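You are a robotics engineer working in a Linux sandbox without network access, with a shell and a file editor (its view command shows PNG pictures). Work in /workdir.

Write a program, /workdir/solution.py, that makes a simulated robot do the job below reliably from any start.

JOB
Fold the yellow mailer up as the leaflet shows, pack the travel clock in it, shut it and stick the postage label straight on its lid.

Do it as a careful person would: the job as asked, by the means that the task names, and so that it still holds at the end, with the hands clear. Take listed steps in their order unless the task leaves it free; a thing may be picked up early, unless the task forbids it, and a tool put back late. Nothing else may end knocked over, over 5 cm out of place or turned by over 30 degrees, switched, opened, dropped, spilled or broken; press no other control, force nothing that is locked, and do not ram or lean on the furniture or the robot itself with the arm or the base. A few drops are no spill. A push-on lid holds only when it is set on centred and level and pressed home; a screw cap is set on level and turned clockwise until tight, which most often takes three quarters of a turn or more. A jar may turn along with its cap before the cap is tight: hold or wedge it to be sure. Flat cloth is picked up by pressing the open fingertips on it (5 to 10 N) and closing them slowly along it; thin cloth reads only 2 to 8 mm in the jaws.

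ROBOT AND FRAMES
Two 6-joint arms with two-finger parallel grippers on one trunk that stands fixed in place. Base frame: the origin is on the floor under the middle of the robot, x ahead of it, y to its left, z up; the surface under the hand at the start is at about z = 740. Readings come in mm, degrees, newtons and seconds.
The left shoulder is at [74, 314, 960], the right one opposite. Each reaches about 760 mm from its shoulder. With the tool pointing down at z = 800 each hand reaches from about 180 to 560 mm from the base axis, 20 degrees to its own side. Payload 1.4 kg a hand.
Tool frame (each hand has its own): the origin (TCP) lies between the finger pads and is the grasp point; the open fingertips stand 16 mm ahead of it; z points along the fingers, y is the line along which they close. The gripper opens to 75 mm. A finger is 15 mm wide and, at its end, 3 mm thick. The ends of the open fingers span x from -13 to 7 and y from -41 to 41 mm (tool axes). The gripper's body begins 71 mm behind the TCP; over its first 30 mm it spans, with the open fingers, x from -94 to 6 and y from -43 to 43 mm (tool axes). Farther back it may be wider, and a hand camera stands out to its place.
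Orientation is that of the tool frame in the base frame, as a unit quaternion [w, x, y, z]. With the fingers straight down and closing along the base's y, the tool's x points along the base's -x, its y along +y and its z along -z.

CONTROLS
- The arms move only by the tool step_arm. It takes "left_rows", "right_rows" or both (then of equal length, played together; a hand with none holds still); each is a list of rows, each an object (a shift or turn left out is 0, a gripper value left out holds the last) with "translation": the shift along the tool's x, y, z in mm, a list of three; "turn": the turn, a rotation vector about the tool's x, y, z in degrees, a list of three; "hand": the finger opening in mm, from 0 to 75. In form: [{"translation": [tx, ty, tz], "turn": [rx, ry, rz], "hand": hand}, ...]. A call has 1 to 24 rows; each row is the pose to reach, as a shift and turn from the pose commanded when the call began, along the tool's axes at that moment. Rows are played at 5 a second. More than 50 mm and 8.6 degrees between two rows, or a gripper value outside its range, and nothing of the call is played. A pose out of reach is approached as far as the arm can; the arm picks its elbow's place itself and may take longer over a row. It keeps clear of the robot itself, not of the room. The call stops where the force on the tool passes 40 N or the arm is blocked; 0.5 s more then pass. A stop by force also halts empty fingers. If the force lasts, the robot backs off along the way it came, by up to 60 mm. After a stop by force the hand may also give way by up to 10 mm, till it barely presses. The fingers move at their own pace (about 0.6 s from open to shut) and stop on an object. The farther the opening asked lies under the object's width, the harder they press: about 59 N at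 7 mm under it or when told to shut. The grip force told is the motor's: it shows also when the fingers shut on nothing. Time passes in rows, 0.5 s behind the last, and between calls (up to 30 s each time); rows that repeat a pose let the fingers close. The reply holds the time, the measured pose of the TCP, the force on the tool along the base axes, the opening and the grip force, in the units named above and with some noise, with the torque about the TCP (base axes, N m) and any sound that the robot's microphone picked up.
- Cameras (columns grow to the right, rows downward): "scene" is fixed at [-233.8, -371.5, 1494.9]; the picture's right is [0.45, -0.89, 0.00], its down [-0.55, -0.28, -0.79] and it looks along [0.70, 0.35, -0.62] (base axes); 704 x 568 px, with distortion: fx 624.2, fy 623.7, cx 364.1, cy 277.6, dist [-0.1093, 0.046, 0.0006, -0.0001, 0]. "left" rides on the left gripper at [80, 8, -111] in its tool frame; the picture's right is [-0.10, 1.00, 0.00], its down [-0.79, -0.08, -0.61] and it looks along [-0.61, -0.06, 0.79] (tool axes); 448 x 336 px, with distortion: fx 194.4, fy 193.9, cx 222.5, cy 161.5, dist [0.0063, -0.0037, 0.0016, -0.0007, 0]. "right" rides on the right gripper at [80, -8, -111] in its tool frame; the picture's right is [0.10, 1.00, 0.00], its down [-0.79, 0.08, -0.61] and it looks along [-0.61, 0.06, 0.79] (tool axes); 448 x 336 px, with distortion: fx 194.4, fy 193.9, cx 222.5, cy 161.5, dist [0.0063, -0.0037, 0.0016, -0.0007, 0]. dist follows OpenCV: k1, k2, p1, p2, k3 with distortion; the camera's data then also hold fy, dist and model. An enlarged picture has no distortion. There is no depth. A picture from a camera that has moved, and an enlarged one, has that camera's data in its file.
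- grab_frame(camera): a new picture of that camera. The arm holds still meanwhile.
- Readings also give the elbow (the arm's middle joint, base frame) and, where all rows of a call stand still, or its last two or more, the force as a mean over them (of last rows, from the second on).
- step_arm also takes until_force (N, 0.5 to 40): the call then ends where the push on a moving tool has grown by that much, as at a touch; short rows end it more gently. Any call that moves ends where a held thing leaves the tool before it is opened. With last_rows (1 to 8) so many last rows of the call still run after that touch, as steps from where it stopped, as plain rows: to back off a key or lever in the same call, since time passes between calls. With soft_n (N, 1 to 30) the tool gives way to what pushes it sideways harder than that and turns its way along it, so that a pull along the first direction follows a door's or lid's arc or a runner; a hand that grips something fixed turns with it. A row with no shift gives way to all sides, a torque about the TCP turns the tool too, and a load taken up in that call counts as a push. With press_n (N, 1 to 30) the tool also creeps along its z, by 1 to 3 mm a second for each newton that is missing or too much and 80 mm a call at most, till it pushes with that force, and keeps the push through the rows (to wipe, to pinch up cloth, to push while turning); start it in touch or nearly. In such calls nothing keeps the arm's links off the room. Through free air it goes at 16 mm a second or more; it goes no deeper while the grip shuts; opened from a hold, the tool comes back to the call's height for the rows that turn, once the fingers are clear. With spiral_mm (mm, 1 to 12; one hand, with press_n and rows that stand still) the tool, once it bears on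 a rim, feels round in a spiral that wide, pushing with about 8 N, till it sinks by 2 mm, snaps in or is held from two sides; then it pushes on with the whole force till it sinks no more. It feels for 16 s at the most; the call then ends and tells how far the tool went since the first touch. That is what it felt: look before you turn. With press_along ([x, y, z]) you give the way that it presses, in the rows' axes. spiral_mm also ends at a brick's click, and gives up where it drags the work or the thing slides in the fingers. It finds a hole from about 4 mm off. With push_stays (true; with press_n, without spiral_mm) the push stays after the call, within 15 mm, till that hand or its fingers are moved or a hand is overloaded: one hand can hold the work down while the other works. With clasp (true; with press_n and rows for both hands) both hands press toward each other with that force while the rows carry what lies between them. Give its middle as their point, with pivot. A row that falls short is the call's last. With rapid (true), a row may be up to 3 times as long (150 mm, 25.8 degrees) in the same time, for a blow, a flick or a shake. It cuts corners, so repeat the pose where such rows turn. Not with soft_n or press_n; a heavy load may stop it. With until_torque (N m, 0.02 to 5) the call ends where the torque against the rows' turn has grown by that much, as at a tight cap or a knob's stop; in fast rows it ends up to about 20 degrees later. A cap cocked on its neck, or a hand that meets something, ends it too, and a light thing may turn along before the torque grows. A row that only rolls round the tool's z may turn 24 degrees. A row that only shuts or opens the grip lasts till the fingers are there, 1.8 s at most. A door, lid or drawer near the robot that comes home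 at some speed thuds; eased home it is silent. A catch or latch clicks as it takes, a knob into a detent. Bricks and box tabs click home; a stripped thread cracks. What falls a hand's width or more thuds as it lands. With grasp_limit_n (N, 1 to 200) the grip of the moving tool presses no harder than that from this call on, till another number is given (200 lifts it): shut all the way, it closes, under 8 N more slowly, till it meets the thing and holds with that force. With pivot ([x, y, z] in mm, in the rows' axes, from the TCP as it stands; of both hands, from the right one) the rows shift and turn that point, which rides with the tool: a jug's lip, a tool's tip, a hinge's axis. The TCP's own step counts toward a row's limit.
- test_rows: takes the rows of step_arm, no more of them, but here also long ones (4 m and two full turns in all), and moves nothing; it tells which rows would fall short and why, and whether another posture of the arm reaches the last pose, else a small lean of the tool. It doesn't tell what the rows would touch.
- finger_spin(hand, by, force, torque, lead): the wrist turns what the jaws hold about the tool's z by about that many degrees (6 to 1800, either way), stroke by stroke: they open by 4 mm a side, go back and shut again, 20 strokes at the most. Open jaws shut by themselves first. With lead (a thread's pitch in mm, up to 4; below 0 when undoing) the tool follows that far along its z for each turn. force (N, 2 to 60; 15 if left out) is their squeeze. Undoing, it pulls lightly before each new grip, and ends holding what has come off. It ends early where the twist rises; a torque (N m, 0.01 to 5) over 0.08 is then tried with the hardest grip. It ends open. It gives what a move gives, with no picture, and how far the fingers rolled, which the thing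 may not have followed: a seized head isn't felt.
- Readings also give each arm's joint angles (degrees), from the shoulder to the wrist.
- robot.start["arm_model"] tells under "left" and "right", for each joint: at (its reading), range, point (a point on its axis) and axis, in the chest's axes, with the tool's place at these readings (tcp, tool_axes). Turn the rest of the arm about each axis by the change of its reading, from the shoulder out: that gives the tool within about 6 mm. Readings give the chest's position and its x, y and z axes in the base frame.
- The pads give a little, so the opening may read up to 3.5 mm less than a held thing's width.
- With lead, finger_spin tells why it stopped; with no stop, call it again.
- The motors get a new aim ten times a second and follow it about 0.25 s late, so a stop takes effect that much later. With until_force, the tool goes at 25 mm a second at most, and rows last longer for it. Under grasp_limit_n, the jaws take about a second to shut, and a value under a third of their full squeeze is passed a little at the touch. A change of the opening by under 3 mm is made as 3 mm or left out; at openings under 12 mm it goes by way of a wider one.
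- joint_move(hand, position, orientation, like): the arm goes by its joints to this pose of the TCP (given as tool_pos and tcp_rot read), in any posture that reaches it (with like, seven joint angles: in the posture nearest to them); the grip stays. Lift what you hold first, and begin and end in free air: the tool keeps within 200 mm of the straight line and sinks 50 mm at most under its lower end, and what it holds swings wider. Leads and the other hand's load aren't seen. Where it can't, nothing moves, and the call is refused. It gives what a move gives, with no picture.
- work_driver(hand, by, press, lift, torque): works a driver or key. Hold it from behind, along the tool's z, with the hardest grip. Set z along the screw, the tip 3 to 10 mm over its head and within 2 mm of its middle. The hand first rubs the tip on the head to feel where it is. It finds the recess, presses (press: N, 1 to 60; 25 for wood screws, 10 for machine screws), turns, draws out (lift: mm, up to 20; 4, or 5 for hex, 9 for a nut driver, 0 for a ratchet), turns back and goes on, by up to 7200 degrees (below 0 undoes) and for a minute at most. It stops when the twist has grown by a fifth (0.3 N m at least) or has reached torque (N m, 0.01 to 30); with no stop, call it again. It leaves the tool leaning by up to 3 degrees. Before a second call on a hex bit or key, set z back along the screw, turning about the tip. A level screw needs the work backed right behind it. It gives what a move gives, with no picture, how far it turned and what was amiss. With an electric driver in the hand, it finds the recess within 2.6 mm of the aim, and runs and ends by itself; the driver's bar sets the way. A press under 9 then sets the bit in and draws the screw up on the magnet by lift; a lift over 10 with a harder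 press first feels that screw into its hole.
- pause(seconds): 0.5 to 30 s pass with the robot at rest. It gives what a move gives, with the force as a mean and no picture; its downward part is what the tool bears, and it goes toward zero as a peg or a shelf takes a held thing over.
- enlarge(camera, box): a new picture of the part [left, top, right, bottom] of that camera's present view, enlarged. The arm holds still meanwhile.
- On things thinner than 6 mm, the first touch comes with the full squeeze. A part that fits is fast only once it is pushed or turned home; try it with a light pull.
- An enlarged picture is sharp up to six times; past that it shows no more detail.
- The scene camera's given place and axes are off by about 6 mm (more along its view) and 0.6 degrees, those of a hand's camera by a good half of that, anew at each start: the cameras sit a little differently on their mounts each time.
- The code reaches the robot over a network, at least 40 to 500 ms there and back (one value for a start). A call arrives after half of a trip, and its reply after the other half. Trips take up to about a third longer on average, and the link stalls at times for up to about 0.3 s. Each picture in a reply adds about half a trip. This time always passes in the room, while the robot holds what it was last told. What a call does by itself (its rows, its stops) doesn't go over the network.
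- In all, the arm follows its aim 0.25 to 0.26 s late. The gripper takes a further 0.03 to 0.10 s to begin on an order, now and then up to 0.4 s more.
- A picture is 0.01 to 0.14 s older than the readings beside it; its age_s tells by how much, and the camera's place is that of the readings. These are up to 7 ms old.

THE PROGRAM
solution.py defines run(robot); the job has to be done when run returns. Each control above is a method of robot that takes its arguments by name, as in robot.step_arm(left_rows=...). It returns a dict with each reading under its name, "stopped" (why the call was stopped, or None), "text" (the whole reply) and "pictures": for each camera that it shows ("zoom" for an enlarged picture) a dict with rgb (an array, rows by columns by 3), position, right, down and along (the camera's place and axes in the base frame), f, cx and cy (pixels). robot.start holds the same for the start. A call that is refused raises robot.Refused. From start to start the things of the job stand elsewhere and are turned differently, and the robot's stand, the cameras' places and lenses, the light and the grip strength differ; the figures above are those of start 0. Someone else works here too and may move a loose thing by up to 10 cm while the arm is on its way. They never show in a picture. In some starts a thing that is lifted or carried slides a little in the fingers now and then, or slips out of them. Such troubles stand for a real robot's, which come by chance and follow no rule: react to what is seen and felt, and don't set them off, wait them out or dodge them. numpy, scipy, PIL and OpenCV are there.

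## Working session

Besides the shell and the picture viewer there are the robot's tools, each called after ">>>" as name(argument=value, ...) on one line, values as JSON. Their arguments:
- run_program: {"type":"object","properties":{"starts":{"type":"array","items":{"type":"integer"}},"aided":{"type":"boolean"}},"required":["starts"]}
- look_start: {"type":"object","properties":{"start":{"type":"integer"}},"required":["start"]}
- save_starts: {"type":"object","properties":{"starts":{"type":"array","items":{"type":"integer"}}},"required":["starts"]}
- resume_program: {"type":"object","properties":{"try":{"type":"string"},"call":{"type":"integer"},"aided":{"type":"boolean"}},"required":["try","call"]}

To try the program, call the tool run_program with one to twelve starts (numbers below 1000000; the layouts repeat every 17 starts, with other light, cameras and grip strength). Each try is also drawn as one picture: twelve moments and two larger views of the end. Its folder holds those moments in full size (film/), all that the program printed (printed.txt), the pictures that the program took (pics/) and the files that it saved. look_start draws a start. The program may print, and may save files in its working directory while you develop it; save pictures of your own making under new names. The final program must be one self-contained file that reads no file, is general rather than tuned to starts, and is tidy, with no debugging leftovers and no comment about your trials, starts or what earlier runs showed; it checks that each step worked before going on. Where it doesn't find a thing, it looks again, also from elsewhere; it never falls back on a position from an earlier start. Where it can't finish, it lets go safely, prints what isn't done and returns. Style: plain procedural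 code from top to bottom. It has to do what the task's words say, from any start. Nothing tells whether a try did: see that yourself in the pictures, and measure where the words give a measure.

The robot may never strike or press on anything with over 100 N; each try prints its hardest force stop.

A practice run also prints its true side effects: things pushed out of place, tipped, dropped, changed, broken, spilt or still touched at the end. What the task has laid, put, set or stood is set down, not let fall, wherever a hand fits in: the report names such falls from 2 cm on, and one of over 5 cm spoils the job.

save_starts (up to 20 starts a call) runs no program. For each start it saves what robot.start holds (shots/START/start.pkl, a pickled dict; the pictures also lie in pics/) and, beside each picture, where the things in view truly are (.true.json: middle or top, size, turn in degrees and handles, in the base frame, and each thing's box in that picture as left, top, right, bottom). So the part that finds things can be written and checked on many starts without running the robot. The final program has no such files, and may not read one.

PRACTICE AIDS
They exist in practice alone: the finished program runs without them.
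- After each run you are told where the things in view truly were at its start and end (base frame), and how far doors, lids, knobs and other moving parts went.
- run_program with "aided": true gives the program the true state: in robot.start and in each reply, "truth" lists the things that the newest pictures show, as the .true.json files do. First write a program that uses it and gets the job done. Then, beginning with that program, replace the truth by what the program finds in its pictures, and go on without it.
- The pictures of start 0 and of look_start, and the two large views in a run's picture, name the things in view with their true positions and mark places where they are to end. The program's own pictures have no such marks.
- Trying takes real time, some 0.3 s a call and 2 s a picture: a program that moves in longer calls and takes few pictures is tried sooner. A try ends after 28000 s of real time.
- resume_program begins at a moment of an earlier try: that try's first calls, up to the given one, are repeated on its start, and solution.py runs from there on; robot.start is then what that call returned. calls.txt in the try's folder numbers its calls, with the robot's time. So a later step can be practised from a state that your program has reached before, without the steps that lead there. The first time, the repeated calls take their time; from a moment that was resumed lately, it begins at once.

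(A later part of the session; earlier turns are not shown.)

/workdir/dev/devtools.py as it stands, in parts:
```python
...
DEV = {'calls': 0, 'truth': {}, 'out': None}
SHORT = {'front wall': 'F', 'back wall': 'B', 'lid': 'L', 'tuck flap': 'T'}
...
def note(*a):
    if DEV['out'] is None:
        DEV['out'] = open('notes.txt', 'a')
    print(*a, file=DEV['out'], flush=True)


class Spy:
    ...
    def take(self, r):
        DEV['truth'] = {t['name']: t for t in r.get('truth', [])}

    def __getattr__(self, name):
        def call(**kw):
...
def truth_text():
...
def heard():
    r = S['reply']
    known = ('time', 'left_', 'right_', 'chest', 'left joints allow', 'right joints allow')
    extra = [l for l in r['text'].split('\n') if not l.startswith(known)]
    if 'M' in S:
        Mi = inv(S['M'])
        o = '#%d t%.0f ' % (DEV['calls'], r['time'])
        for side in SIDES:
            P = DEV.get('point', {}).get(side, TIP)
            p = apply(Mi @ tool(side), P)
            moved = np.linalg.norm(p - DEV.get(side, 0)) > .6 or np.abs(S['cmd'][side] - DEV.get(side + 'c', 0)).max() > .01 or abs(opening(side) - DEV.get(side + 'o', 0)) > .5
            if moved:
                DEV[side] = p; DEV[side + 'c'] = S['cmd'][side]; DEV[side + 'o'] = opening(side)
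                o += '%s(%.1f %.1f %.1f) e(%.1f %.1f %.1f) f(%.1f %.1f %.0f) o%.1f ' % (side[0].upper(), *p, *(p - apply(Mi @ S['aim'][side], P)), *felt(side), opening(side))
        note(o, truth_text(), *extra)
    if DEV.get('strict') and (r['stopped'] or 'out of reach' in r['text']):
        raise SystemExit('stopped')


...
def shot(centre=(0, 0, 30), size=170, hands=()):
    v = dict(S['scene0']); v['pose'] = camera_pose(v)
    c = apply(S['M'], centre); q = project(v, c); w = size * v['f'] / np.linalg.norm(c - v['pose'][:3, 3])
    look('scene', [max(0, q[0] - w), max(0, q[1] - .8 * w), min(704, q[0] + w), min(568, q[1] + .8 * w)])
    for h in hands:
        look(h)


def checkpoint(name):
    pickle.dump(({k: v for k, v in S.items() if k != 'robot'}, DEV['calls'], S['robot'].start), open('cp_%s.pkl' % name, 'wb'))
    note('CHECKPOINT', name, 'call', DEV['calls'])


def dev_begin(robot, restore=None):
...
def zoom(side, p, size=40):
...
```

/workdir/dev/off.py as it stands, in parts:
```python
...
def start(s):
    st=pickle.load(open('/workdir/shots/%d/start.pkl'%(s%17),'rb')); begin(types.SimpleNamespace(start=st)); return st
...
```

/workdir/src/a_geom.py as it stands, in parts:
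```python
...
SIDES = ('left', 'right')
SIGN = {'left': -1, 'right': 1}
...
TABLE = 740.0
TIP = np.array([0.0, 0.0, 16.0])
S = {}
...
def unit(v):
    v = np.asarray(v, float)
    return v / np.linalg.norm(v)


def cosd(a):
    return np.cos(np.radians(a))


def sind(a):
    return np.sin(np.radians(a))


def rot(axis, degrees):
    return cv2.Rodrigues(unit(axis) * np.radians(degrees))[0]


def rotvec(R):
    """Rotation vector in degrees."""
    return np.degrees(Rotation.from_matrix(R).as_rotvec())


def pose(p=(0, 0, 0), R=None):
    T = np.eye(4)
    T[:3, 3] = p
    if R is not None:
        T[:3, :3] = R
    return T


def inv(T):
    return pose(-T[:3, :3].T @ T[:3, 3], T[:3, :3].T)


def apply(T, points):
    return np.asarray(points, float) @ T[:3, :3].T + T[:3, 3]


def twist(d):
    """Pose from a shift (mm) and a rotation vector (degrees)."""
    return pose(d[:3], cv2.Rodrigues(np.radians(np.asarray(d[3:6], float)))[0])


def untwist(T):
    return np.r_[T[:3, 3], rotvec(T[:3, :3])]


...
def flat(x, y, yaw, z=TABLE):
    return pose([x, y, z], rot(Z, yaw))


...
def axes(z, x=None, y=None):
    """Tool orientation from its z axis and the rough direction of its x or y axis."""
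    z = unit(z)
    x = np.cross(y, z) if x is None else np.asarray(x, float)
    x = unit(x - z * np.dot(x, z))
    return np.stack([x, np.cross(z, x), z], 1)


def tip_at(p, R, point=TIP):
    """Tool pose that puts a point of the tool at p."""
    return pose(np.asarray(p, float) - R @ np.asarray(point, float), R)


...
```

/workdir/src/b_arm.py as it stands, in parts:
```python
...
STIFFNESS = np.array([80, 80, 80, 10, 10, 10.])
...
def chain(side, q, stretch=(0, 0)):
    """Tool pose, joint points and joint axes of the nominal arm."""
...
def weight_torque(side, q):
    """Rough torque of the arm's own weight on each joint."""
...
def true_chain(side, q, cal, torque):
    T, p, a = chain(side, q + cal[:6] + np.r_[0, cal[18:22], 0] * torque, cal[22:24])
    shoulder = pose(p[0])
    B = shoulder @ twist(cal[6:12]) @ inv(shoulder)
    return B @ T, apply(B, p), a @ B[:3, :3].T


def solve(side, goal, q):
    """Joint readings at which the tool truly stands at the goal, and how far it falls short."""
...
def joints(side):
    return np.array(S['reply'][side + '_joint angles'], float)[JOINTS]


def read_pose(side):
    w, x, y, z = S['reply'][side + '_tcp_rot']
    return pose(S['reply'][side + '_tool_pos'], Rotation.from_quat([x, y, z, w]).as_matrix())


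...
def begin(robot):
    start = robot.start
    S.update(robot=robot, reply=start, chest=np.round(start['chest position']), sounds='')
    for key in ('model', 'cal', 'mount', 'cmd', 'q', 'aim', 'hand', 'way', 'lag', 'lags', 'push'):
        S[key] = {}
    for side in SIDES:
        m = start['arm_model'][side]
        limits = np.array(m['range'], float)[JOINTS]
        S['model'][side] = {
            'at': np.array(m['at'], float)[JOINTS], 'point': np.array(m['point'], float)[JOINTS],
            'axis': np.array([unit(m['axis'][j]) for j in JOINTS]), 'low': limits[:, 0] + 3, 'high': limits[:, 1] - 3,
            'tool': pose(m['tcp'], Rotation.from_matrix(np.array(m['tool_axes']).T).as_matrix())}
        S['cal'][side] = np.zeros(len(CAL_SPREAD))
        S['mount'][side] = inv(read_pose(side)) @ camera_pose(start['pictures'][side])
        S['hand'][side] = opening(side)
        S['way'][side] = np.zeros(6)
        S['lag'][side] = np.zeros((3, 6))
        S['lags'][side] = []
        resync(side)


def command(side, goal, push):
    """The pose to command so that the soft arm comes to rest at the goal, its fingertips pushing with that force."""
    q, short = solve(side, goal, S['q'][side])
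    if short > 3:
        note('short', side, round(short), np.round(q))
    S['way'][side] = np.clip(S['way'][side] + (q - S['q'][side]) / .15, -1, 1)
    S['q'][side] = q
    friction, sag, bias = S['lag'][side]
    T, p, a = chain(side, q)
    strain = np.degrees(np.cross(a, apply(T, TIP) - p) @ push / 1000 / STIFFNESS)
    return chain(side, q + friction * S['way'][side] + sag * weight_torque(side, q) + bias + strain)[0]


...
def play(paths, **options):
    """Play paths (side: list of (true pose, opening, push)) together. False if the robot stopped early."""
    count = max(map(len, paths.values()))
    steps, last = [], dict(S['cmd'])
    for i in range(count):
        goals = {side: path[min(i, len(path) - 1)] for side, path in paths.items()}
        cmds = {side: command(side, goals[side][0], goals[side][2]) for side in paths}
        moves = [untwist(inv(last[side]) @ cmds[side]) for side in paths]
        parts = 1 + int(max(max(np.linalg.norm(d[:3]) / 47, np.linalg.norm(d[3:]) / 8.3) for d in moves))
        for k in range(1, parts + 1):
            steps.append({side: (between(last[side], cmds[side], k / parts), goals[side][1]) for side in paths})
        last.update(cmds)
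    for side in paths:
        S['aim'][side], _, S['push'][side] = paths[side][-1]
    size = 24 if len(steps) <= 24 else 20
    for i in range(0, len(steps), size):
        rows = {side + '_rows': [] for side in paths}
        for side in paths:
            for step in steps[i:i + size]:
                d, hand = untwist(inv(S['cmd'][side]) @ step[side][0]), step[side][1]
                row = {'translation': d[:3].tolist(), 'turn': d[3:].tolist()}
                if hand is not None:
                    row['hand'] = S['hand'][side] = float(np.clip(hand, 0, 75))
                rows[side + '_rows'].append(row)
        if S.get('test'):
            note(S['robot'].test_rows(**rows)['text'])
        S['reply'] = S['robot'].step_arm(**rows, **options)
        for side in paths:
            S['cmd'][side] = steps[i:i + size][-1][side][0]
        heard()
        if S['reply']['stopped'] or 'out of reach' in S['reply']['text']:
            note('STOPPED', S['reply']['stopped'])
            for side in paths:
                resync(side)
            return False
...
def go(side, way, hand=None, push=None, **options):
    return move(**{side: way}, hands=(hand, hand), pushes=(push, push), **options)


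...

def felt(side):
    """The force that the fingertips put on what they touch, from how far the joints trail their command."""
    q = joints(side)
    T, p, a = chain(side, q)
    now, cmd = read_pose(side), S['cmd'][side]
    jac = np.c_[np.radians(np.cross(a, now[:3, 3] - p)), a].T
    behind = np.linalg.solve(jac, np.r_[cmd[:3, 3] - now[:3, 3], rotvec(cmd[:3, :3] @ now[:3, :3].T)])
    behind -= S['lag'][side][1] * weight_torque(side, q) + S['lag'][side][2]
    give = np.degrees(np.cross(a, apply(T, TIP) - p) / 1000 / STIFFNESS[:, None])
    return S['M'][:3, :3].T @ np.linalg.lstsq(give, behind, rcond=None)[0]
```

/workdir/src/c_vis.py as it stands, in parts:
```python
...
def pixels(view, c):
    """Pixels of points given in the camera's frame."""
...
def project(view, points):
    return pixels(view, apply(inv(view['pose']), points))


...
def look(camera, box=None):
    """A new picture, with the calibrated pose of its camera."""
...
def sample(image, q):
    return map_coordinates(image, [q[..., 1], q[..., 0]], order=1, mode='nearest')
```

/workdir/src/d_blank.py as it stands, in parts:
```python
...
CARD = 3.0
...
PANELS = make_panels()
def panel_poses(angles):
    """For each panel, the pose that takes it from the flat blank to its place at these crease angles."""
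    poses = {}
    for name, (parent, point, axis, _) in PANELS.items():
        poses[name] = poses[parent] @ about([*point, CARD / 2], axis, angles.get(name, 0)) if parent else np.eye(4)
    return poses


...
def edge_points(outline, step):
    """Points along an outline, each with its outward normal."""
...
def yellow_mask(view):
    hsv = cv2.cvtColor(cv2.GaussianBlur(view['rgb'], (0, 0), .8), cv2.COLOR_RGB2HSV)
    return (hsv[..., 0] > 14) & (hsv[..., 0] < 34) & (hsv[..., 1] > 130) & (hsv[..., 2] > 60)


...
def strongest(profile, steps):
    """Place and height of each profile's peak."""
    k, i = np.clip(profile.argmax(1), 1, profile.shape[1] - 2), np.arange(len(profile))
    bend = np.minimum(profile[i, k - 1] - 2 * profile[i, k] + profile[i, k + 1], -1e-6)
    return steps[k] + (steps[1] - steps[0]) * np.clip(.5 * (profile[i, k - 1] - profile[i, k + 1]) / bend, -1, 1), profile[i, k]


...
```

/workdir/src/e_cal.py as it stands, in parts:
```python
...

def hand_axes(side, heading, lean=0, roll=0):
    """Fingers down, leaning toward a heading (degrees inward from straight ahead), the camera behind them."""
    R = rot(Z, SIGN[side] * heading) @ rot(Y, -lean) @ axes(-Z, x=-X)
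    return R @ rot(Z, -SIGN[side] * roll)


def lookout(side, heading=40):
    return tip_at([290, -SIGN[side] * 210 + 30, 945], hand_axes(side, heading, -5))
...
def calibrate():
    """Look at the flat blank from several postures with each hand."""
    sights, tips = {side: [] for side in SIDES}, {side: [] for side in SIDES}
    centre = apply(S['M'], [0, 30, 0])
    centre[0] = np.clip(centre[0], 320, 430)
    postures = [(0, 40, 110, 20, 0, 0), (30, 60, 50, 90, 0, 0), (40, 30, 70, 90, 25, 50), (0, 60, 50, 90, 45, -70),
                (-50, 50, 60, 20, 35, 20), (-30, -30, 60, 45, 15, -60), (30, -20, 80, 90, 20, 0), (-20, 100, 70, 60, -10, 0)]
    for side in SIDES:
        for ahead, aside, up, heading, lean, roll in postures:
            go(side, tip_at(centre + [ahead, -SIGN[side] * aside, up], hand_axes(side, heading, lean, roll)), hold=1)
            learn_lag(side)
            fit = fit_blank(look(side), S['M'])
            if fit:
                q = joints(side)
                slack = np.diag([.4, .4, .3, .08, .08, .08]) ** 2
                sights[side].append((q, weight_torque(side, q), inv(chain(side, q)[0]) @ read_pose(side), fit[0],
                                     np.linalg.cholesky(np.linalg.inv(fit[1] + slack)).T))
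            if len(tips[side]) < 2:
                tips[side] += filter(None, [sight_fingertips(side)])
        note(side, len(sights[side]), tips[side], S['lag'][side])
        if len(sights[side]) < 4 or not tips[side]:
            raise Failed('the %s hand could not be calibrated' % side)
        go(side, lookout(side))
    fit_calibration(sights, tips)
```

View /workdir/pics/m.png

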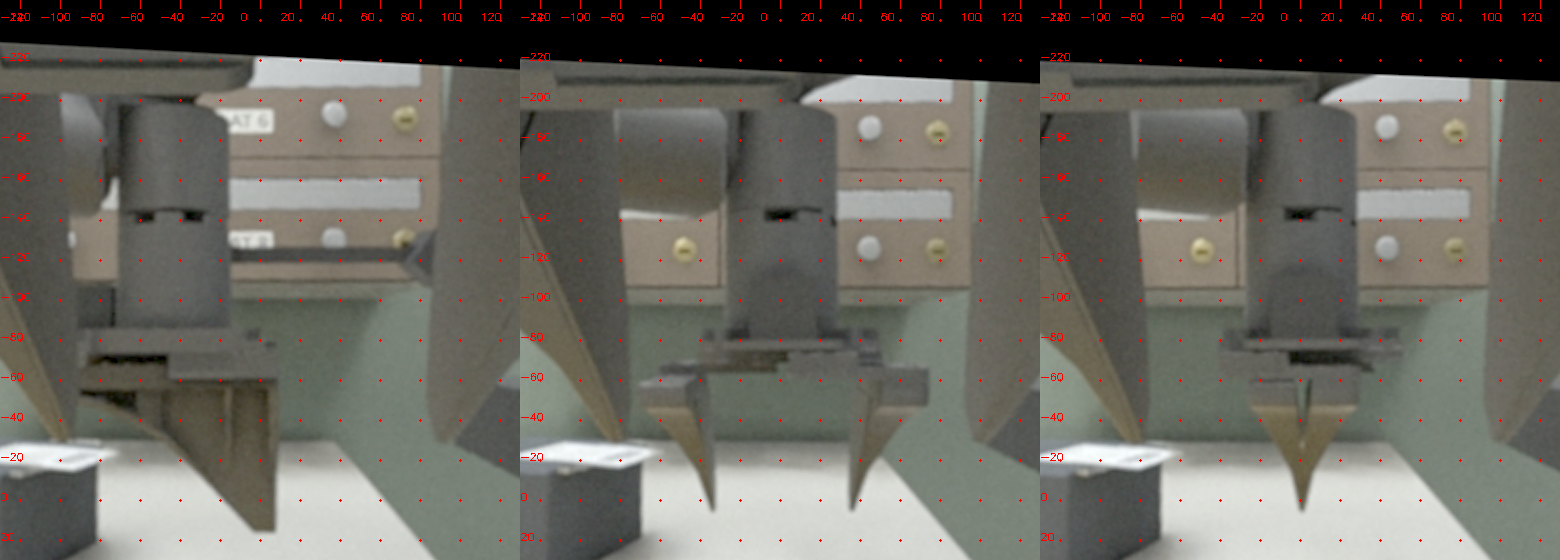

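```bash
cd /workdir && python3 - <<'E'
s=open('src/e_cal.py').read()
s=s.replace('''def hand_axes(side, heading, lean=0, roll=0):
    """Fingers down, leaning toward a heading (degrees inward from straight ahead), the camera behind them."""
    R = rot(Z, SIGN[side] * heading) @ rot(Y, -lean) @ axes(-Z, x=-X)
    return R @ rot(Z, -SIGN[side] * roll)


''','').replace("hand_axes(side, heading, lean, roll)","hand_axes(side, heading, lean, 0, roll)")
open('src/e_cal.py','w').write(s)
s=open('src/b_arm.py').read()
s=s.replace("""        if S.get('test'):
            note(S['robot'].test_rows(**rows)['text'])
""","")
s+='''
def wait(seconds):
    S['reply'] = S['robot'].pause(seconds=seconds)
    heard()


def hand_axes(side, heading, lean=0, tilt=0, roll=0):
    """Fingers down, leaning toward a heading (degrees inward from straight ahead), the camera behind them.

    A tilt turns the pad of the outer finger upward."""
    R = rot(Z, SIGN[side] * heading) @ rot(X, SIGN[side] * tilt) @ rot(Y, -lean) @ axes(-Z, x=-X)
    return R @ rot(Z, -SIGN[side] * roll)


def hand_parts(gap):
    """The hand's shape in the tool frame, as the corners of convex parts."""
    def block(xs, ys, zs):
        return [(x, y, z) for x in xs for y in ys for z in zs]
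    sections = [(16.5, -3, 2), (-20, -37, 9), (-38, -53, 17), (-52, -90, 27), (-66, -90, 27)]
    parts = [block((-92, 8), (-45, 45), (-66, -86)), block((-70, -18), (-26, 26), (-86, -200)),
             block((-18, 105), (-20, 20), (-104, -138))]
    for s in (-1, 1):
        parts += [[p for z, x, y in sections[k:k + 2] for p in block((x, 7.5), (s * gap / 2, s * (gap / 2 + y)), (z,))] for k in range(4)]
    return np.array(parts, float)

'''
open('src/b_arm.py','w').write(s)
E
cat > src/f_fit.py <<'E'
# ---------------------------------------------------------------- following the mailer's shape

NAMES = list(PANELS)


def panel_map():
    """The number of the panel at each square millimetre of the flat blank."""
    raster = np.full((501, 501), -1, np.int32)
    for k, name in enumerate(NAMES):
        cv2.fillPoly(raster, [np.int32(np.array(PANELS[name][3]) + 250.5)], k)
    return raster


PANEL_MAP = panel_map()


def panel_at(points):
    cell = np.clip(points[..., :2] + 250.5, 0, 500).astype(int)
    return PANEL_MAP[cell[..., 1], cell[..., 0]]


def panel_edges():
    """Points on all panels' outlines: place, outward normal, panel, and the crease that they lie on or -1."""
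    rows = np.array([[*e, k] for k, name in enumerate(NAMES) for e in edge_points(PANELS[name][3], 5)])
    own, beyond = rows[:, 4].astype(int), panel_at(rows[:, :2] + 3.5 * rows[:, 2:4])
    parents = np.array([NAMES.index(PANELS[name][0] or 'floor') for name in NAMES])
    crease = np.where(beyond < 0, -1, np.where(parents[own] == beyond, own, np.where(parents[beyond] == own, beyond, -1)))
    return np.c_[rows[:, :2], np.full(len(rows), CARD / 2)], np.c_[rows[:, 2:4], np.zeros(len(rows))], own, crease


EDGE, EDGE_OUT, EDGE_PANEL, EDGE_CREASE = panel_edges()


def fill_convex(mask, view, points, value=1):
    c = apply(inv(view['pose']), points)
    if (c[:, 2] > 5).any():
        cv2.fillConvexPoly(mask, cv2.convexHull(np.int32(np.round(pixels(view, c)))), value)


def hand_mask(view):
    """Where the two hands are in a picture."""
    mask = np.zeros(view['rgb'].shape[:2], np.uint8)
    for side, (T, gap, _) in view['tools'].items():
        for k, part in enumerate(hand_parts(gap)):
            if side != view['name'] or k not in (1, 2):
                fill_convex(mask, view, apply(T, part))
    return cv2.dilate(mask, np.ones((7, 7), np.uint8))


def prepare(view):
    rgb = view['rgb'].astype(np.float32)
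    tint = cv2.GaussianBlur(rgb[..., :2].mean(2) - rgb[..., 2], (0, 0), .6)
    view['yellow'], view['hands'] = yellow_mask(view), hand_mask(view)
    view['tint'] = tint / (np.median(tint[view['yellow']]) if view['yellow'].any() else 100)
    return view


def placed_edges(angles, faces, chosen=slice(None)):
    """The edge points on the given faces (+1: the inside) and their outward normals, in the mailer's frame."""
    T = np.array(list(panel_poses(angles).values()))[EDGE_PANEL[chosen]]
    points = EDGE[chosen] + np.outer(faces, Z) * CARD / 2
    return np.einsum('nij,nj->ni', T[:, :3, :3], points) + T[:, :3, 3], np.einsum('nij,nj->ni', T[:, :3, :3], EDGE_OUT[chosen])


def shown_edges(view, M, angles):
    """The edge points that a picture should show: their numbers, faces, pixels and outward directions."""
    eye, backs = apply(inv(M), view['pose'][:3, 3]), [inv(T) for T in panel_poses(angles).values()]
    eyes = np.array([apply(B, eye) for B in backs]) - Z * CARD / 2
    faces = np.sign(eyes[EDGE_PANEL, 2])
    points, out = placed_edges(angles, faces)
    bent = np.array([abs(angles.get(name, 0)) > 30 for name in NAMES] + [True])
    ok = bent[EDGE_CREASE] & (np.abs(eyes[EDGE_PANEL, 2]) > .15 * np.linalg.norm(points - eye, axis=1))
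    for k, B in enumerate(backs):
        p = apply(B, points) - Z * CARD / 2
        crossing = p + (eyes[k] - p) * (p[:, 2] / (p[:, 2] - eyes[k, 2] + 1e-9))[:, None]
        ok &= ~((p[:, 2] * eyes[k, 2] < 0) & (panel_at(crossing) == k))
    C = inv(view['pose']) @ M
    q = pixels(view, apply(C, points))
    ok &= (apply(C, points)[:, 2] > 20) & (q > 4).all(1) & (q < np.array(view['tint'].shape[::-1]) - 5).all(1)
    chosen = np.nonzero(ok)[0]
    chosen = chosen[view['hands'][np.int32(q[chosen, 1]), np.int32(q[chosen, 0])] == 0]
    points, out, q = points[chosen], out[chosen], q[chosen]
    face_normals = np.array([B[2, :3] for B in backs])[EDGE_PANEL[chosen]]
    normal = (pixels(view, apply(C, points + np.cross(face_normals, out))) - q)[:, ::-1] * [-1, 1] * faces[chosen, None]
    return chosen, faces[chosen], q, normal / (np.linalg.norm(normal, axis=1)[:, None] + 1e-9)


def edge_steps(view, q, normal, reach):
    """Along each normal, where the yellow falls off most steeply, and by how much."""
    steps = np.arange(-reach - 1, reach + 1.1, .5)
    t = sample(view['tint'], q[:, None] + steps[:, None] * normal[:, None])
    fall = t[:, :-4] - t[:, 4:]
    return strongest(np.maximum(fall, -.6 * fall * (t[:, :-4] > .45)) * (1 - .3 * np.abs(steps[2:-2]) / reach), steps[2:-2])


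def outline_match(view, M, angles):
    """How well the mailer's shape covers the yellow in a picture, from 0 to 1."""
    mask = np.zeros(view['yellow'][::2, ::2].shape, np.uint8)
    for name, T in panel_poses(angles).items():
        corners = apply(M @ T, [(x, y, CARD / 2) for x, y in PANELS[name][3]])
        cv2.fillPoly(mask, [np.int32(project(view, corners) * 4)], 1, shift=3)
    free = view['hands'][::2, ::2] == 0
    mask, yellow = (mask > 0) & free, view['yellow'][::2, ::2] & free
    return (mask & yellow).sum() / ((mask | yellow).sum() + 1)


def edge_match(view, M, angles):
    _, _, q, normal = shown_edges(view, M, angles)
    return (np.minimum(edge_steps(view, q, normal, 2)[1], .3) - .08).sum() / .22 if len(q) else 0


def scan_crease(views, name, candidates):
    """Set a crease to the angle that fits the pictures best."""
    def score(angle):
        angles = {**S['angles'], name: angle}
        return sum(edge_match(v, S['M'], angles) + 400 * outline_match(v, S['M'], angles) for v in views)
    S['angles'][name] = float(max(candidates, key=score))


def refine(views, names, reaches=(10, 6, 4, 3), spread=8):
    """Fit the mailer's place and the named creases to the edges in the pictures. Gives the share of edges found."""
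    M0, angles0 = S['M'], dict(S['angles'])
    x = np.zeros(3 + len(names) + 6 * len(views))
    scale = np.r_[20, 20, 10, [spread] * len(names), [.7, .7, .7, .2, .2, .2] * len(views)]

    def unpack(x):
        cameras = [v['pose'] @ twist(d) for v, d in zip(views, x[3 + len(names):].reshape(-1, 6))]
        return M0 @ flat(*x[:3], z=0), {**angles0, **{n: angles0.get(n, 0) + d for n, d in zip(names, x[3:])}}, cameras

    def misses(x):
        M, angles, cameras = unpack(x)
        return np.concatenate([((pixels(v, apply(inv(C) @ M, placed_edges(angles, faces, chosen)[0])) - q) * normal).sum(1)
                               for v, C, (chosen, faces, q, normal) in zip(views, cameras, found)])
    for reach in reaches:
        M, angles, cameras = unpack(x)
        found, shown = [], 1
        for view, C in zip(views, cameras):
            chosen, faces, q, normal = shown_edges({**view, 'pose': C}, M, angles)
            shift, height = edge_steps(view, q, normal, reach)
            found.append([a[height > .12] for a in (chosen, faces, q + shift[:, None] * normal, normal)])
            shown += len(chosen)
        r = misses(x)
        jac = np.array([(misses(x + .01 * e) - r) / .01 for e in np.eye(len(x))]).T
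        step = np.zeros(len(x))
        for width in np.geomspace(reach, max(.6, reach / 5), 8):
            w = 1 / (1 + ((r + jac @ step) / width) ** 2) ** 2
            step = -np.linalg.solve(jac.T * w @ jac + np.diag(2 / scale ** 2), jac.T @ (w * r) + 2 * x / scale ** 2)
        x = x + step
    S['M'], S['angles'], _ = unpack(x)
    share = (np.abs(misses(x)) < 1).sum() / shown
    fitted(share, shown, x[:3], names)
    return share


E
cat > src/g_fold.py <<'E'
# ---------------------------------------------------------------- folding

def own(side, p):
    """A point or direction in the mailer's frame, given with x toward the hand's own side."""
    return np.array([SIGN[side] * p[0], p[1], p[2]], float)


def pad(side, gap=0, x=6.5, z=17.4):
    """A point on the outer finger's pad (the inner finger's with a negative gap); by default its foremost corner."""
    return np.array([x, -SIGN[side] * gap / 2, z])


def at(side, p, heading=90, lean=0, tilt=0, point=None):
    """Tool pose that puts a point of the tool at a place on the mailer (x toward the hand's own side)."""
    return S['M'] @ tip_at(own(side, p), rot(Z, 90) @ hand_axes(side, heading, lean, tilt), pad(side) if point is None else point)


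def raised(T, height):
    return pose([0, 0, height]) @ T


def rise(side, height, hand=None):
    go(side, raised(S['aim'][side], height), hand)


def hold_down(side, x, y, gap=50, lean=40, force=16, heading=90):
    """Press the mailer on the table with both fingertips."""
    T = at(side, (x, y, CARD), heading, lean)
    go(side, [raised(T, 70), raised(T, 8)], gap)
    go(side, [raised(T, -1), (T, -force * Z)], rows=3)


def let_up(side, height=70):
    T = S['aim'][side]
    go(side, [T, raised(T, 6)], rows=2)
    go(side, raised(T, height))


def catch_edge(side, x, y, heading, finger, gap, force):
    """Lift a flat panel's edge by a pad's friction, then rock the pad so that its corner gets under the edge."""
    point = pad(side, finger * gap, -3)
    inward = finger * np.array([-cosd(heading), -sind(heading), 0])
    push = own(side, force * inward)

    def stance(past, z, lean=0):
        return at(side, np.array([x, y, z]) + past * inward, heading + finger * 10, lean, finger * (10 + lean / 5), point)
    go(side, [stance(-8, 60), stance(-6, 10)], gap)
    go(side, [stance(-6, -1), stance(4, -1), (stance(0, -1), push)], mm=4, rows=3)
    go(side, [stance(0, 10), stance(1, 15, 38)], push=push, mm=5)


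E
cat >> dev/devtools.py <<'E'
TRUE = {'front': 'front wall', 'back': 'back wall', 'lid': 'lid', 'tuck': 'tuck flap'}
for _s in ('left', 'right'):
    for _n, _k in (('outer wall', 'outer'), ('wall top', 'top'), ('inner wall', 'inner'), ('front ear',) * 2, ('back ear',) * 2, ('lid wing', 'wing')):
        TRUE[_s + ' ' + _k] = _s + ' ' + _n


def fitted(share, shown, d, names):
    T = DEV['truth']
    note('  fit %.2f/%d d(%.1f %.1f %.1f)' % (share, shown, *d), ' '.join('%s=%.0f/%s' % (SHORT[TRUE[n]], S['angles'][n], '%.0f' % T['yellow mailer ' + TRUE[n]]['now'] if 'yellow mailer ' + TRUE[n] in T else '') for n in names))


E
cat >> dev/off.py <<'E'
def fitted(share,shown,d,names): print('fit %.2f/%d'%(share,shown),d,{n:round(S['angles'][n]) for n in names})
def overlay(v,M=None,angles=None,k=2):
    M=S['M'] if M is None else M; angles=S['angles'] if angles is None else angles
    if 'tint' not in v: prepare(v)
    im=cv2.resize(v['rgb'],None,fx=k,fy=k,interpolation=cv2.INTER_CUBIC)
    c,f,q,n=shown_edges(v,M,angles)
    for p in q: cv2.circle(im,tuple(np.int32((p+.5)*k)),1,(255,0,0),-1)
    cs=cv2.findContours(v['hands'],cv2.RETR_LIST,cv2.CHAIN_APPROX_SIMPLE)[0]
    cv2.polylines(im,[c*k for c in cs],True,(0,200,0),1)
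    return im if v['name']=='scene' else im[::-1,::-1].copy()
E
cat > dev/x.py <<'E'
def run(robot):
    dev_begin(robot,('005_start8','cal'))
    S['push']={s:np.zeros(3) for s in SIDES}; S['angles']={}
    DEV['strict']=1
    hold_down('left',0,20,75,20,5)
    G=flat(350,10,-90)
    d=unit(G[:3,3]-S['M'][:3,3])
    go('left',G@inv(S['M'])@S['aim']['left'],push=-5*Z+S['M'][:3,:3].T@d*1.5,mm=10,rows=8)
    S['M']=G
    let_up('left')
    refine([prepare(look(s)) for s in SIDES],[],(25,15,8,4,3))
    go('left',at('left',(130,130,80),10,0,10))
    hold_down('right',-20,10,75,40,18)
    DEV['point']={'left':pad('left',40)}
    catch_edge('left',116.8,158,0,1,40,4)
    zoom('left',[-117,150,15],40)
    def stance(a,x,r=100,t=45,lean=30):
        n=np.array([cosd(t),sind(t)*sind(a),sind(t)*cosd(a)])
        return at('left',(x,51.5+r*cosd(a),r*sind(a)),np.degrees(np.arctan2(n[1],n[0])),lean,np.degrees(np.arcsin(n[2])),pad('left',40,3,11))
    F=lambda a,f=1.7,n=2: own('left',(-n,-f*sind(a),f*cosd(a)))
    go('left',stance(20,115),push=F(20),mm=8)
    zoom('left',[-117,150,30],60)
    go('left',[(stance(a,113),F(a)) for a in (35,50)],mm=10)
    shot(hands=['left'])
    go('left',[(stance(a,110,t=55),F(a)) for a in (65,80)],mm=10)
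    shot(hands=['left'])
    checkpoint('a')
E
./mk
```

```text
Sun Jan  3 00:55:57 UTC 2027
```

>>> resume_program(try="005_start8", call=43, aided=true)

```text
start 8: the program ran to its end; ended at 85 s after 22 calls; force stops 0; side effects: lp mailer is still touched; picture: runs/021_start8/film.png
truly, at the start (base frame, mm): yellow mailer middle [394.0, 2.0, 741.0], turned -104.0 degrees; travel clock middle [454.0, 381.0, 752.0], turned -168.0 degrees; yellow mailer inside top [398.0, 1.0, 743.0], turned -104.0 degrees; postage label middle [493.0, -245.0, 815.0], turned -107.0 degrees; yellow mailer right inner wall middle [353.0, -159.0, 741.0], turned to 0.0 degrees (shut 90.0, open 0.0); yellow mailer right wall top middle [360.0, -134.0, 741.0], turned to 0.0 degrees (shut 90.0, open 0.0); yellow mailer right front ear middle [296.0, -84.0, 741.0], turned to -0.0 degrees (shut 90.0, open 0.0); yellow mailer right outer wall middle [367.0, -107.0, 741.0], turned to -0.0 degrees (shut 90.0, open 0.0); yellow mailer right back ear middle [440.0, -120.0, 741.0], turned to 0.0 degrees (shut 90.0, open 0.0); yellow mailer front wall middle [321.0, 20.0, 741.0], turned to 0.0 degrees (shut 90.0, open 0.0); yellow mailer back wall middle [467.0, -17.0, 741.0], turned to -0.0 degrees (shut 90.0, open 0.0); yellow mailer right lid wing middle [517.0, -126.0, 741.0], turned to 0.0 degrees (shut 90.0, open 0.0); label feeder middle [532.0, -257.0, 777.0], turned -107.0 degrees; yellow mailer lid middle [539.0, -35.0, 741.0], turned to -0.0 degrees (shut 90.0, open 0.0); yellow mailer left front ear middle [348.0, 124.0, 741.0], turned to -0.0 degrees (shut 90.0, open 0.0); yellow mailer left outer wall middle [422.0, 111.0, 741.0], turned to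 -0.0 degrees (shut 90.0, open 0.0)
truly, at the end (base frame, mm): yellow mailer middle [368.0, 12.0, 741.0], turned -103.0 degrees; travel clock middle [454.0, 381.0, 752.0], turned -168.0 degrees; yellow mailer inside top [372.0, 11.0, 743.0], turned -103.0 degrees; postage label middle [493.0, -245.0, 815.0], turned -107.0 degrees; yellow mailer back wall middle [442.0, -5.0, 741.0], turned to -0.0 degrees (shut 90.0, open 0.0); yellow mailer front wall middle [295.0, 29.0, 742.0], turned to 0.0 degrees (shut 90.0, open 0.0); yellow mailer left outer wall middle [394.0, 122.0, 742.0], turned to 0.0 degrees (shut 90.0, open 0.0); yellow mailer left lid wing middle [536.0, 70.0, 742.0], turned to 0.4 degrees (shut 90.0, open 0.0); yellow mailer left back ear middle [465.0, 99.0, 742.0], turned to 0.0 degrees (shut 90.0, open 0.0); yellow mailer lid middle [514.0, -22.0, 742.0], turned to 0.1 degrees (shut 90.0, open 0.0); yellow mailer left front ear middle [320.0, 133.0, 742.0], turned to 0.0 degrees (shut 90.0, open 0.0); yellow mailer right outer wall middle [343.0, -98.0, 742.0], turned to 0.0 degrees (shut 90.0, open 0.0); yellow mailer left wall top middle [400.0, 148.0, 742.0], turned to -0.0 degrees (shut 90.0, open 0.0); yellow mailer right back ear middle [416.0, -109.0, 742.0], turned to 0.0 degrees (shut 90.0, open 0.0); yellow mailer right front ear middle [272.0, -76.0, 742.0], turned to 0.0 degrees (shut 90.0, open 0.0); yellow mailer tuck flap middle [582.0, -38.0, 742.0], turned to -0.0 degrees (shut 90.0, open 0.0)
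truly, parts that move: yellow mailer right inner wall turns from 90 (shut) to 0 (open) degrees: 0 at the start, 0 to 0 on the way, -0 at the end; yellow mailer right wall top turns from 90 (shut) to 0 (open) degrees: 0 at the start, 0 to 0 on the way, -0 at the end; yellow mailer right front ear turns from 90 (shut) to 0 (open) degrees: -0 at the start, -0 to -0 on the way, 0 at the end; yellow mailer right outer wall turns from 90 (shut) to 0 (open) degrees: -0 at the start, -0 to -0 on the way, 0 at the end; yellow mailer right back ear turns from 90 (shut) to 0 (open) degrees: 0 at the start, 0 to 0 on the way, 0 at the end; yellow mailer front wall turns from 90 (shut) to 0 (open) degrees: 0 at the start, 0 to 0 on the way, 0 at the end; yellow mailer back wall turns from 90 (shut) to 0 (open) degrees: -0 at the start, -0 to -0 on the way, -0 at the end; yellow mailer right lid wing turns from 90 (shut) to 0 (open) degrees: 0 at the start, 0 to 0 on the way, 0 at the end
```

```bash
cd /workdir && ./nt && ./show - all 0-999 4 380
```

```text
runs/021_start8
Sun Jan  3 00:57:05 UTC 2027
#44 t60 L(6.3 19.0 13.3) e(0.7 -1.0 -1.3) f(0.5 0.1 -1) o75.1 R(189.5 -49.8 205.9) e(-2.0 -0.3 0.9) f(-0.0 -0.3 -0) o75.1  M 394 2 741 y-104 t0 | 
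#45 t61 L(4.2 18.8 6.4) e(-1.4 -1.2 -0.1) f(0.6 0.2 -6) o75.1  | 
#46 t64 L(-8.1 -17.9 7.1) e(-1.0 1.1 0.5) f(-0.5 -1.4 -4) o74.8  M 369 11 741 y-103 t0 | 
#47 t65 L(4.5 22.3 13.0) e(-1.1 2.3 0.4) f(0.0 -0.1 1) o75.1 R(188.1 -59.7 205.9) e(-1.9 0.3 0.9) f(-0.1 -0.3 -0) o75.1  M 368 12 742 y-103 t0 | 
#48 t66 L(4.5 23.0 79.5) e(-1.1 3.0 3.0) f(-0.2 -0.4 1) o75.1  | 
  fit 0.89/357 d(7.6 10.1 -13.4) 
short left 7 [20. 72. 24. 78. 79. -6.]
#51 t69 L(-131.8 134.2 79.0) e(-2.7 -2.2 -2.4) f(0.2 0.2 -0) o75.1 R(191.6 -26.0 205.9) e(-2.0 -0.2 0.9) f(-0.0 -0.3 -0) o75.1  | 
#52 t71 R(-23.3 8.6 13.3) e(0.8 -1.4 -2.9) f(-1.1 -0.0 -1) o75.1  | 
#53 t73 R(-19.6 6.8 4.7) e(4.5 -3.2 -3.5) f(7.3 -1.2 -6) o74.8  M 368 12 741 y-103 t0 | 
short left 25 [22. 82.  9. 85. 79. -3.]
short left 22 [22. 77. 24. 74. 79. -3.]
short left 21 [22. 87.  9. 80. 79. -3.]
#54 t74 L(-129.9 127.6 10.3) e(-5.4 -21.0 0.3) f(0.4 -0.2 -1) o40.0  | 
short left 20 [22. 80. 24. 72. 79. -3.]
short left 20 [22. 88.  9. 79. 79. -3.]
short left 19 [22. 81. 24. 71. 79. -3.]
short left 20 [22. 88.  9. 79. 79. -3.]
short left 20 [23. 81. 24. 71. 79. -2.]
short left 21 [23. 88.  9. 78. 79. -2.]
short left 20 [23. 81. 24. 71. 79. -2.]
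short left 21 [23. 88.  9. 79. 79. -2.]
short left 20 [23. 81. 24. 71. 79. -3.]
#55 t77 L(-114.1 131.9 7.6) e(4.4 -16.7 8.6) f(3.6 2.3 -3) o40.3  | 
short left 21 [23. 88.  9. 79. 79. -3.]
short left 20 [23. 80. 24. 71. 79. -3.]
short left 21 [23. 87.  9. 80. 79. -3.]
short left 6 [22. 89.  5. 77. 77. -2.]
short left 12 [21. 88.  5. 77. 76. -2.]
short left 18 [21. 89.  5. 77. 74. -2.]
short left 24 [20. 89.  5. 77. 72. -3.]
short left 30 [20. 89.  5. 76. 70. -3.]
#56 t79 L(-112.1 128.7 6.7) e(3.3 -21.7 -2.7) f(3.5 3.0 0) o40.3  | lw=2
short left 27 [17. 89.  5. 77. 61. -8.]
short left 23 [ 15.  90.   5.  78.  54. -11.]
short left 19 [ 13.  90.   5.  79.  47. -13.]
short left 15 [ 12.  91.   5.  80.  41. -16.]
#58 t81 L(-97.5 139.7 36.0) e(12.9 -4.4 7.2) f(-0.5 -1.0 1) o40.0  | 
short left 14 [ 13.  90.   5.  82.  43. -19.]
short left 13 [ 13.  89.   5.  84.  44. -23.]
short left 13 [ 14.  87.   5.  85.  46. -24.]
short left 19 [ 15.  87.   5.  85.  48. -23.]
short left 26 [ 16.  86.   5.  85.  50. -23.]
short left 33 [ 17.  85.   5.  85.  53. -23.]
#60 t83 L(-88.7 130.0 71.7) e(21.6 16.1 1.6) f(-0.4 -0.4 0) o40.0  | 
short left 43 [ 18.  84.   5.  85.  54. -24.]
short left 53 [ 19.  84.   5.  85.  56. -24.]
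short left 63 [ 20.  83.   5.  85.  57. -25.]
short left 71 [ 21.  83.   5.  85.  61. -24.]
short left 80 [ 23.  82.   5.  85.  65. -23.]
short left 89 [ 25.  82.   5.  85.  70. -22.]
#63 t85 L(-74.8 126.3 76.4) e(34.5 58.1 -14.9) f(0.3 0.2 -1) o40.0  | 
CHECKPOINT a call 65
```

View /workdir/pics/m.png

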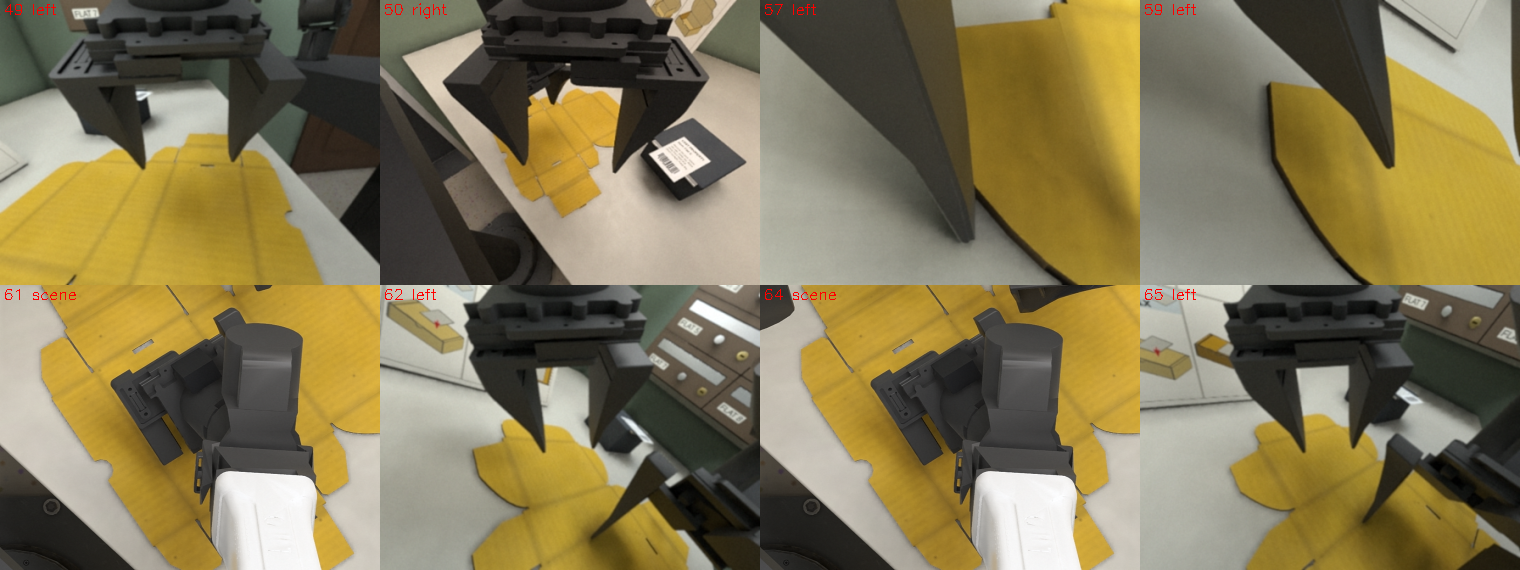

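```bash
cd /workdir/dev && cat > m4.py <<'E'
from off import *
st=start(8)
m=S['model']['right']
print(np.c_[m['at'],m['low'],m['high']].T)
T,p,a=chain('right',m['at']); print(np.c_[p,a]); print(np.linalg.norm(np.diff(p,axis=0),axis=1))
print('right hand: max tip x at y=',(-200,-100,0,100,200))
for z in (745,850):
  for h,l,t in ((0,0,10),(0,15,10),(0,30,0),(0,38,18),(20,30,40),(45,0,0),(45,20,0),(45,40,0),(90,0,0),(90,0,10),(90,0,-10),(90,20,0),(90,40,0),(90,38,-18),(70,40,0),(90,70,0),(135,0,0)):
    o=[]
    for y in (-200,-100,0,100,200):
        q=m['at'].copy(); best=0; lo=0
        for x in range(200,700,10):
            q2,s=solve('right',tip_at([x,y,z],hand_axes('right',h,l,t)),q)
            if s<1 and q2[2]>32:
                best=x; q=q2; lo=lo or x
            elif best: break
        o.append('%3d-%3d'%(lo,best))
    print(z,'h%d l%d t%d'%(h,l,t),*o)
E
python3 m4.py; grep -n "" ../runs/021_start8/calls.txt | sed -n 53,54p | cut -c1-300
```

```text
[[  29.81   13.73   94.45   71.59   89.67   29.8 ]
 [-145.    -85.      5.    -85.      5.   -115.  ]
 [ 170.    115.    172.     85.    175.    115.  ]]
[[  60.   -300.    919.1     0.      0.      1.  ]
 [  77.3  -290.    960.     -0.5     0.87    0.  ]
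 [ 131.7  -258.9  1216.5    -0.5     0.87    0.  ]
 [ 349.9  -133.9  1197.     -0.5     0.87    0.  ]
 [ 384.5  -114.1  1123.1    -0.87   -0.5    -0.  ]
 [ 350.2  -133.5  1087.7     0.      0.01   -1.  ]]
[ 45.52 264.04 252.22  83.97  52.97]
right hand: max tip x at y= (-200, -100, 0, 100, 200)
745 h0 l0 t10 200-540 200-520 200-470 200-400 200-280
745 h0 l15 t10 200-600 200-580 200-540 200-470 200-350
745 h0 l30 t0 210-660 200-640 200-580 200-490 200-320
745 h0 l38 t18 300-690 200-690 200-660 200-590 200-490
745 h20 l30 t40 200-620 220-630 200-610 200-570 200-510
745 h45 l0 t0 200-540 200-500 200-440 200-330   0-  0
745 h45 l20 t0 200-610 200-590 200-540 200-470 200-330
745 h45 l40 t0 270-680 200-670 200-640 200-580 200-490
745 h90 l0 t0 200-560 200-520 200-460 200-340   0-  0
745 h90 l0 t10 200-520 200-480 200-410 200-300   0-  0
745 h90 l0 t-10 200-610 200-570 200-500 200-390   0-  0
745 h90 l20 t0 200-580 200-560 200-520 200-450 200-330
745 h90 l40 t0 200-590 200-580 200-560 200-520 200-440
745 h90 l38 t-18 260-660 220-660 200-630 200-580 200-500
745 h70 l40 t0 230-630 200-630 200-600 200-560 200-470
745 h90 l70 t0 380-560 200-600 240-610 200-580 200-530
745 h135 l0 t0 200-470 200-560 200-500 200-390   0-  0
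850 h0 l0 t10 200-520 200-500 200-450 200-380 200-240
850 h0 l15 t10 200-580 200-560 200-520 200-440 200-310
850 h0 l30 t0 200-650 200-620 200-560 200-470 200-260
850 h0 l38 t18 200-690 200-680 200-640 200-580 200-470
850 h20 l30 t40 200-610 200-620 200-600 200-570 200-500
850 h45 l0 t0 200-520 200-480 200-410 200-290   0-  0
850 h45 l20 t0 200-590 200-570 200-520 200-440 200-290
850 h45 l40 t0 200-670 200-660 200-620 200-560 200-470
850 h90 l0 t0 200-540 200-500 200-430 200-300   0-  0
850 h90 l0 t10 200-490 200-450 200-380 200-260   0-  0
850 h90 l0 t-10 200-590 200-550 200-480 200-350   0-  0
850 h90 l20 t0 200-560 200-540 200-500 200-420 200-280
850 h90 l40 t0 200-570 200-570 200-550 200-500 200-420
850 h90 l38 t-18 200-650 200-640 200-620 200-570 200-480
850 h70 l40 t0 200-620 200-610 200-590 200-540 200-460
850 h90 l70 t0 380-560 200-590 200-610 200-590 200-540
850 h135 l0 t0 200-470 200-540 200-470 200-360   0-  0
53:53 73.1 s step_arm
54:54 74.3 s step_arm
```

```bash
cd /workdir && python3 - <<'E'
s=open('src/b_arm.py').read()
a=s.index("def felt(side)"); b=s.index("def wait(")
s=s[:a]+s[b:]
s=s.replace("'low': limits[:, 0] + 3,","'low': limits[:, 0] + [3, 3, 24, 3, 3, 3],\n           ")
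s=s.replace("""    q, short = solve(side, goal, S['q'][side])
    if short > 3:
        note('short', side, round(short), np.round(q))
""","""    q = solve(side, goal, S['q'][side])[0]
""")
s=s.replace("        moves = [untwist","        planned(goals)\n        moves = [untwist")
open('src/b_arm.py','w').write(s)
s=open('dev/devtools.py').read()
s=s.replace("        note(o, truth_text(), *extra)","        note(o, truth_text(), warnings(), *extra)")
s+='''def felt(side):
    q = joints(side)
    T, p, a = chain(side, q)
    goal = T @ inv(read_pose(side)) @ S['cmd'][side]
    c = q.copy()
    for _ in range(5):
        U, p2, a2 = chain(side, c)
        c += np.linalg.lstsq(np.c_[np.radians(np.cross(a2, U[:3, 3] - p2)), a2].T, np.r_[goal[:3, 3] - U[:3, 3], rotvec(goal[:3, :3] @ U[:3, :3].T)], rcond=1e-3)[0]
    behind = c - q - S['lag'][side][1] * weight_torque(side, q) - S['lag'][side][2] - S['lag'][side][0] * S['way'][side]
    give = np.degrees(np.cross(a, apply(T, TIP) - p) / 1000 / STIFFNESS[:, None])
    return S['M'][:3, :3].T @ np.linalg.lstsq(give, behind, rcond=None)[0]


def cloud(gap):
    key = ('cloud', round(gap))
    if key not in DEV:
        out = []
        for part in hand_parts(gap):
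            c = part.reshape(2, 2, 2, 3)
            n = [2 + int(np.linalg.norm(np.diff(c, axis=k), axis=3).max() / 9) for k in range(3)]
            w = [np.c_[1 - np.linspace(0, 1, k), np.linspace(0, 1, k)] for k in n]
            g = np.einsum('ia,jb,kc,abcd->ijkd', *w, c)
            m = np.ones(n, bool); m[1:-1, 1:-1, 1:-1] = False
            out.append(g[m])
        DEV[key] = np.concatenate(out)
    return DEV[key]


def warn(key, value):
    w = DEV.setdefault('warn', {})
    w[key] = min(w.get(key, 1e9), value)


def warnings():
    return ' '.join('!%s=%.0f' % kv for kv in DEV.pop('warn', {}).items())


def planned(goals):
    from scipy.spatial import cKDTree
    P = {}
    for side in SIDES:
        T, gap = goals[side][:2] if side in goals else (S['aim'][side], None)
        gap = S['hand'][side] if gap is None else gap
        c = cloud(gap)
        U, p, a = true_chain(side, S['q'][side], S['cal'][side], weight_torque(side, S['q'][side]))
        ball = np.array([unit(v) for v in np.random.RandomState(0).randn(30, 3)]) * 32
        P[side] = np.concatenate([apply(T, c)] + [ball + x for x in (p[4] - 15 * a[4], p[3], (p[3] + p[4]) / 2, (2 * p[3] + p[2]) / 3)])
        if side in goals:
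            short = np.linalg.norm(untwist(inv(U) @ T))
            if short > 2:
                warn(side[0] + 'short', -short)
            low = P[side][:len(c)][c[:, 2] < -30, 2].min() - TABLE
            if low < 10:
                warn(side[0] + 'table', low)
            x = np.r_[P[side][P[side][:, 2] < 850, 0], 999].min()
            if x < 165:
                warn(side[0] + 'slab', x)
            for name, t in DEV.get('things', {}).items():
                d = np.linalg.norm(np.maximum(np.abs(apply(inv(flat(*t['centre'][:2], t['yaw'], t['centre'][2])), P[side])) - np.array(t['size']) / 2, 0), axis=1).min()
                if d < 10:
                    warn(side[0] + name.split()[1], d)
    d = cKDTree(P['left']).query(P['right'], distance_upper_bound=30)[0].min()
    if d < 14:
        warn('hands', d)


'''
s=s.replace("        DEV['truth'] = {t['name']: t for t in r.get('truth', [])}\n","""        DEV['truth'] = {t['name']: t for t in r.get('truth', [])}
        DEV.setdefault('things', {}).update({n: t for n, t in DEV['truth'].items() if n in ('travel clock', 'label feeder', 'postage label')})
""")
open('dev/devtools.py','w').write(s)
E
cat > dry <<'E'
#!/usr/bin/env python3
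"""./dry [x]: play dev/x.py's motions without a robot and print reach and clearance warnings."""
import sys,os,glob,traceback
os.chdir('/tmp')
for f in sorted(glob.glob('/workdir/src/[a-y]_*.py'))+['/workdir/dev/devtools.py','/workdir/dev/%s.py'%(sys.argv[1:] or ['x'])[0]]: exec(compile(open(f).read(),f,'exec'))
note=print
def play(paths,**o):
    n=max(map(len,paths.values())); DEV['rows']=DEV.get('rows',0)+n+4
    for i in range(n):
        g={s:p[min(i,len(p)-1)] for s,p in paths.items()}
        for s in g:
            command(s,g[s][0],g[s][2])
            if g[s][1] is not None: S['hand'][s]=g[s][1]
        planned(g)
    for s in paths: S['aim'][s],_,S['push'][s]=paths[s][-1]
    w=warnings()
    if w: print(' '.join('%s:%d'%(f.name,f.lineno) for f in traceback.extract_stack() if f.name not in ('play','move','go','<module>')),w)
    return True
tool=lambda s:S['aim'][s]
opening=lambda s:S['hand'][s]
for n in ('look','prepare','zoom','shot','checkpoint','wait','learn_lag','scan_crease','survey'): globals()[n]=lambda *a,**k:None
refine=lambda *a,**k:1
import types
run(types.SimpleNamespace(start={},Refused=ValueError))
print('seconds',DEV['rows']/5)
E
chmod +x dry
cat > dev/x.py <<'E'
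def run(robot):
    dev_begin(robot,('005_start8','cal'))
    S['push']={s:np.zeros(3) for s in SIDES}; S['angles']={}
    for s in SIDES: S['model'][s]['low'][2]=26
    DEV['strict']=1
    hold_down('left',0,20,75,10,12)
    G=flat(345,10,-90)
    d=unit(G[:3,3]-S['M'][:3,3])
    go('left',G@inv(S['M'])@S['aim']['left'],push=-12*Z+S['M'][:3,:3].T@d*3,mm=10,rows=8)
    S['M']=G
    let_up('left')
    refine([prepare(look(s)) for s in SIDES],[],(25,15,8,4,3))
    go('left',at('left',(130,130,80),10,0,10))
    hold_down('right',-20,10,75,40,18)
    DEV['point']={'left':pad('left',40)}
    catch_edge('left',116.8,156,0,1,40,4)
    zoom('left',[-117,150,15],40)
    def stance(a,x,r=100,t=45,lean=30):
        n=np.array([cosd(t),sind(t)*sind(a),sind(t)*cosd(a)])
        return at('left',(x,51.5+r*cosd(a),r*sind(a)),np.degrees(np.arctan2(n[1],n[0])),lean,np.degrees(np.arcsin(n[2])),pad('left',40,3,11))
    F=lambda a,f=1.7,n=2: own('left',(-n,-f*sind(a),f*cosd(a)))
    go('left',stance(20,115),push=F(20),mm=8)
    zoom('left',[-117,150,30],60)
    go('left',[(stance(a,113),F(a)) for a in (35,50)],mm=10)
    look('left');look('right')
    go('left',[(stance(a,110,t=55),F(a)) for a in (65,80)],mm=10)
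    look('left');look('right')
    checkpoint('a')
E
./dry; ./mk
```

```text
seconds 30.4
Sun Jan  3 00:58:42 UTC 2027
```

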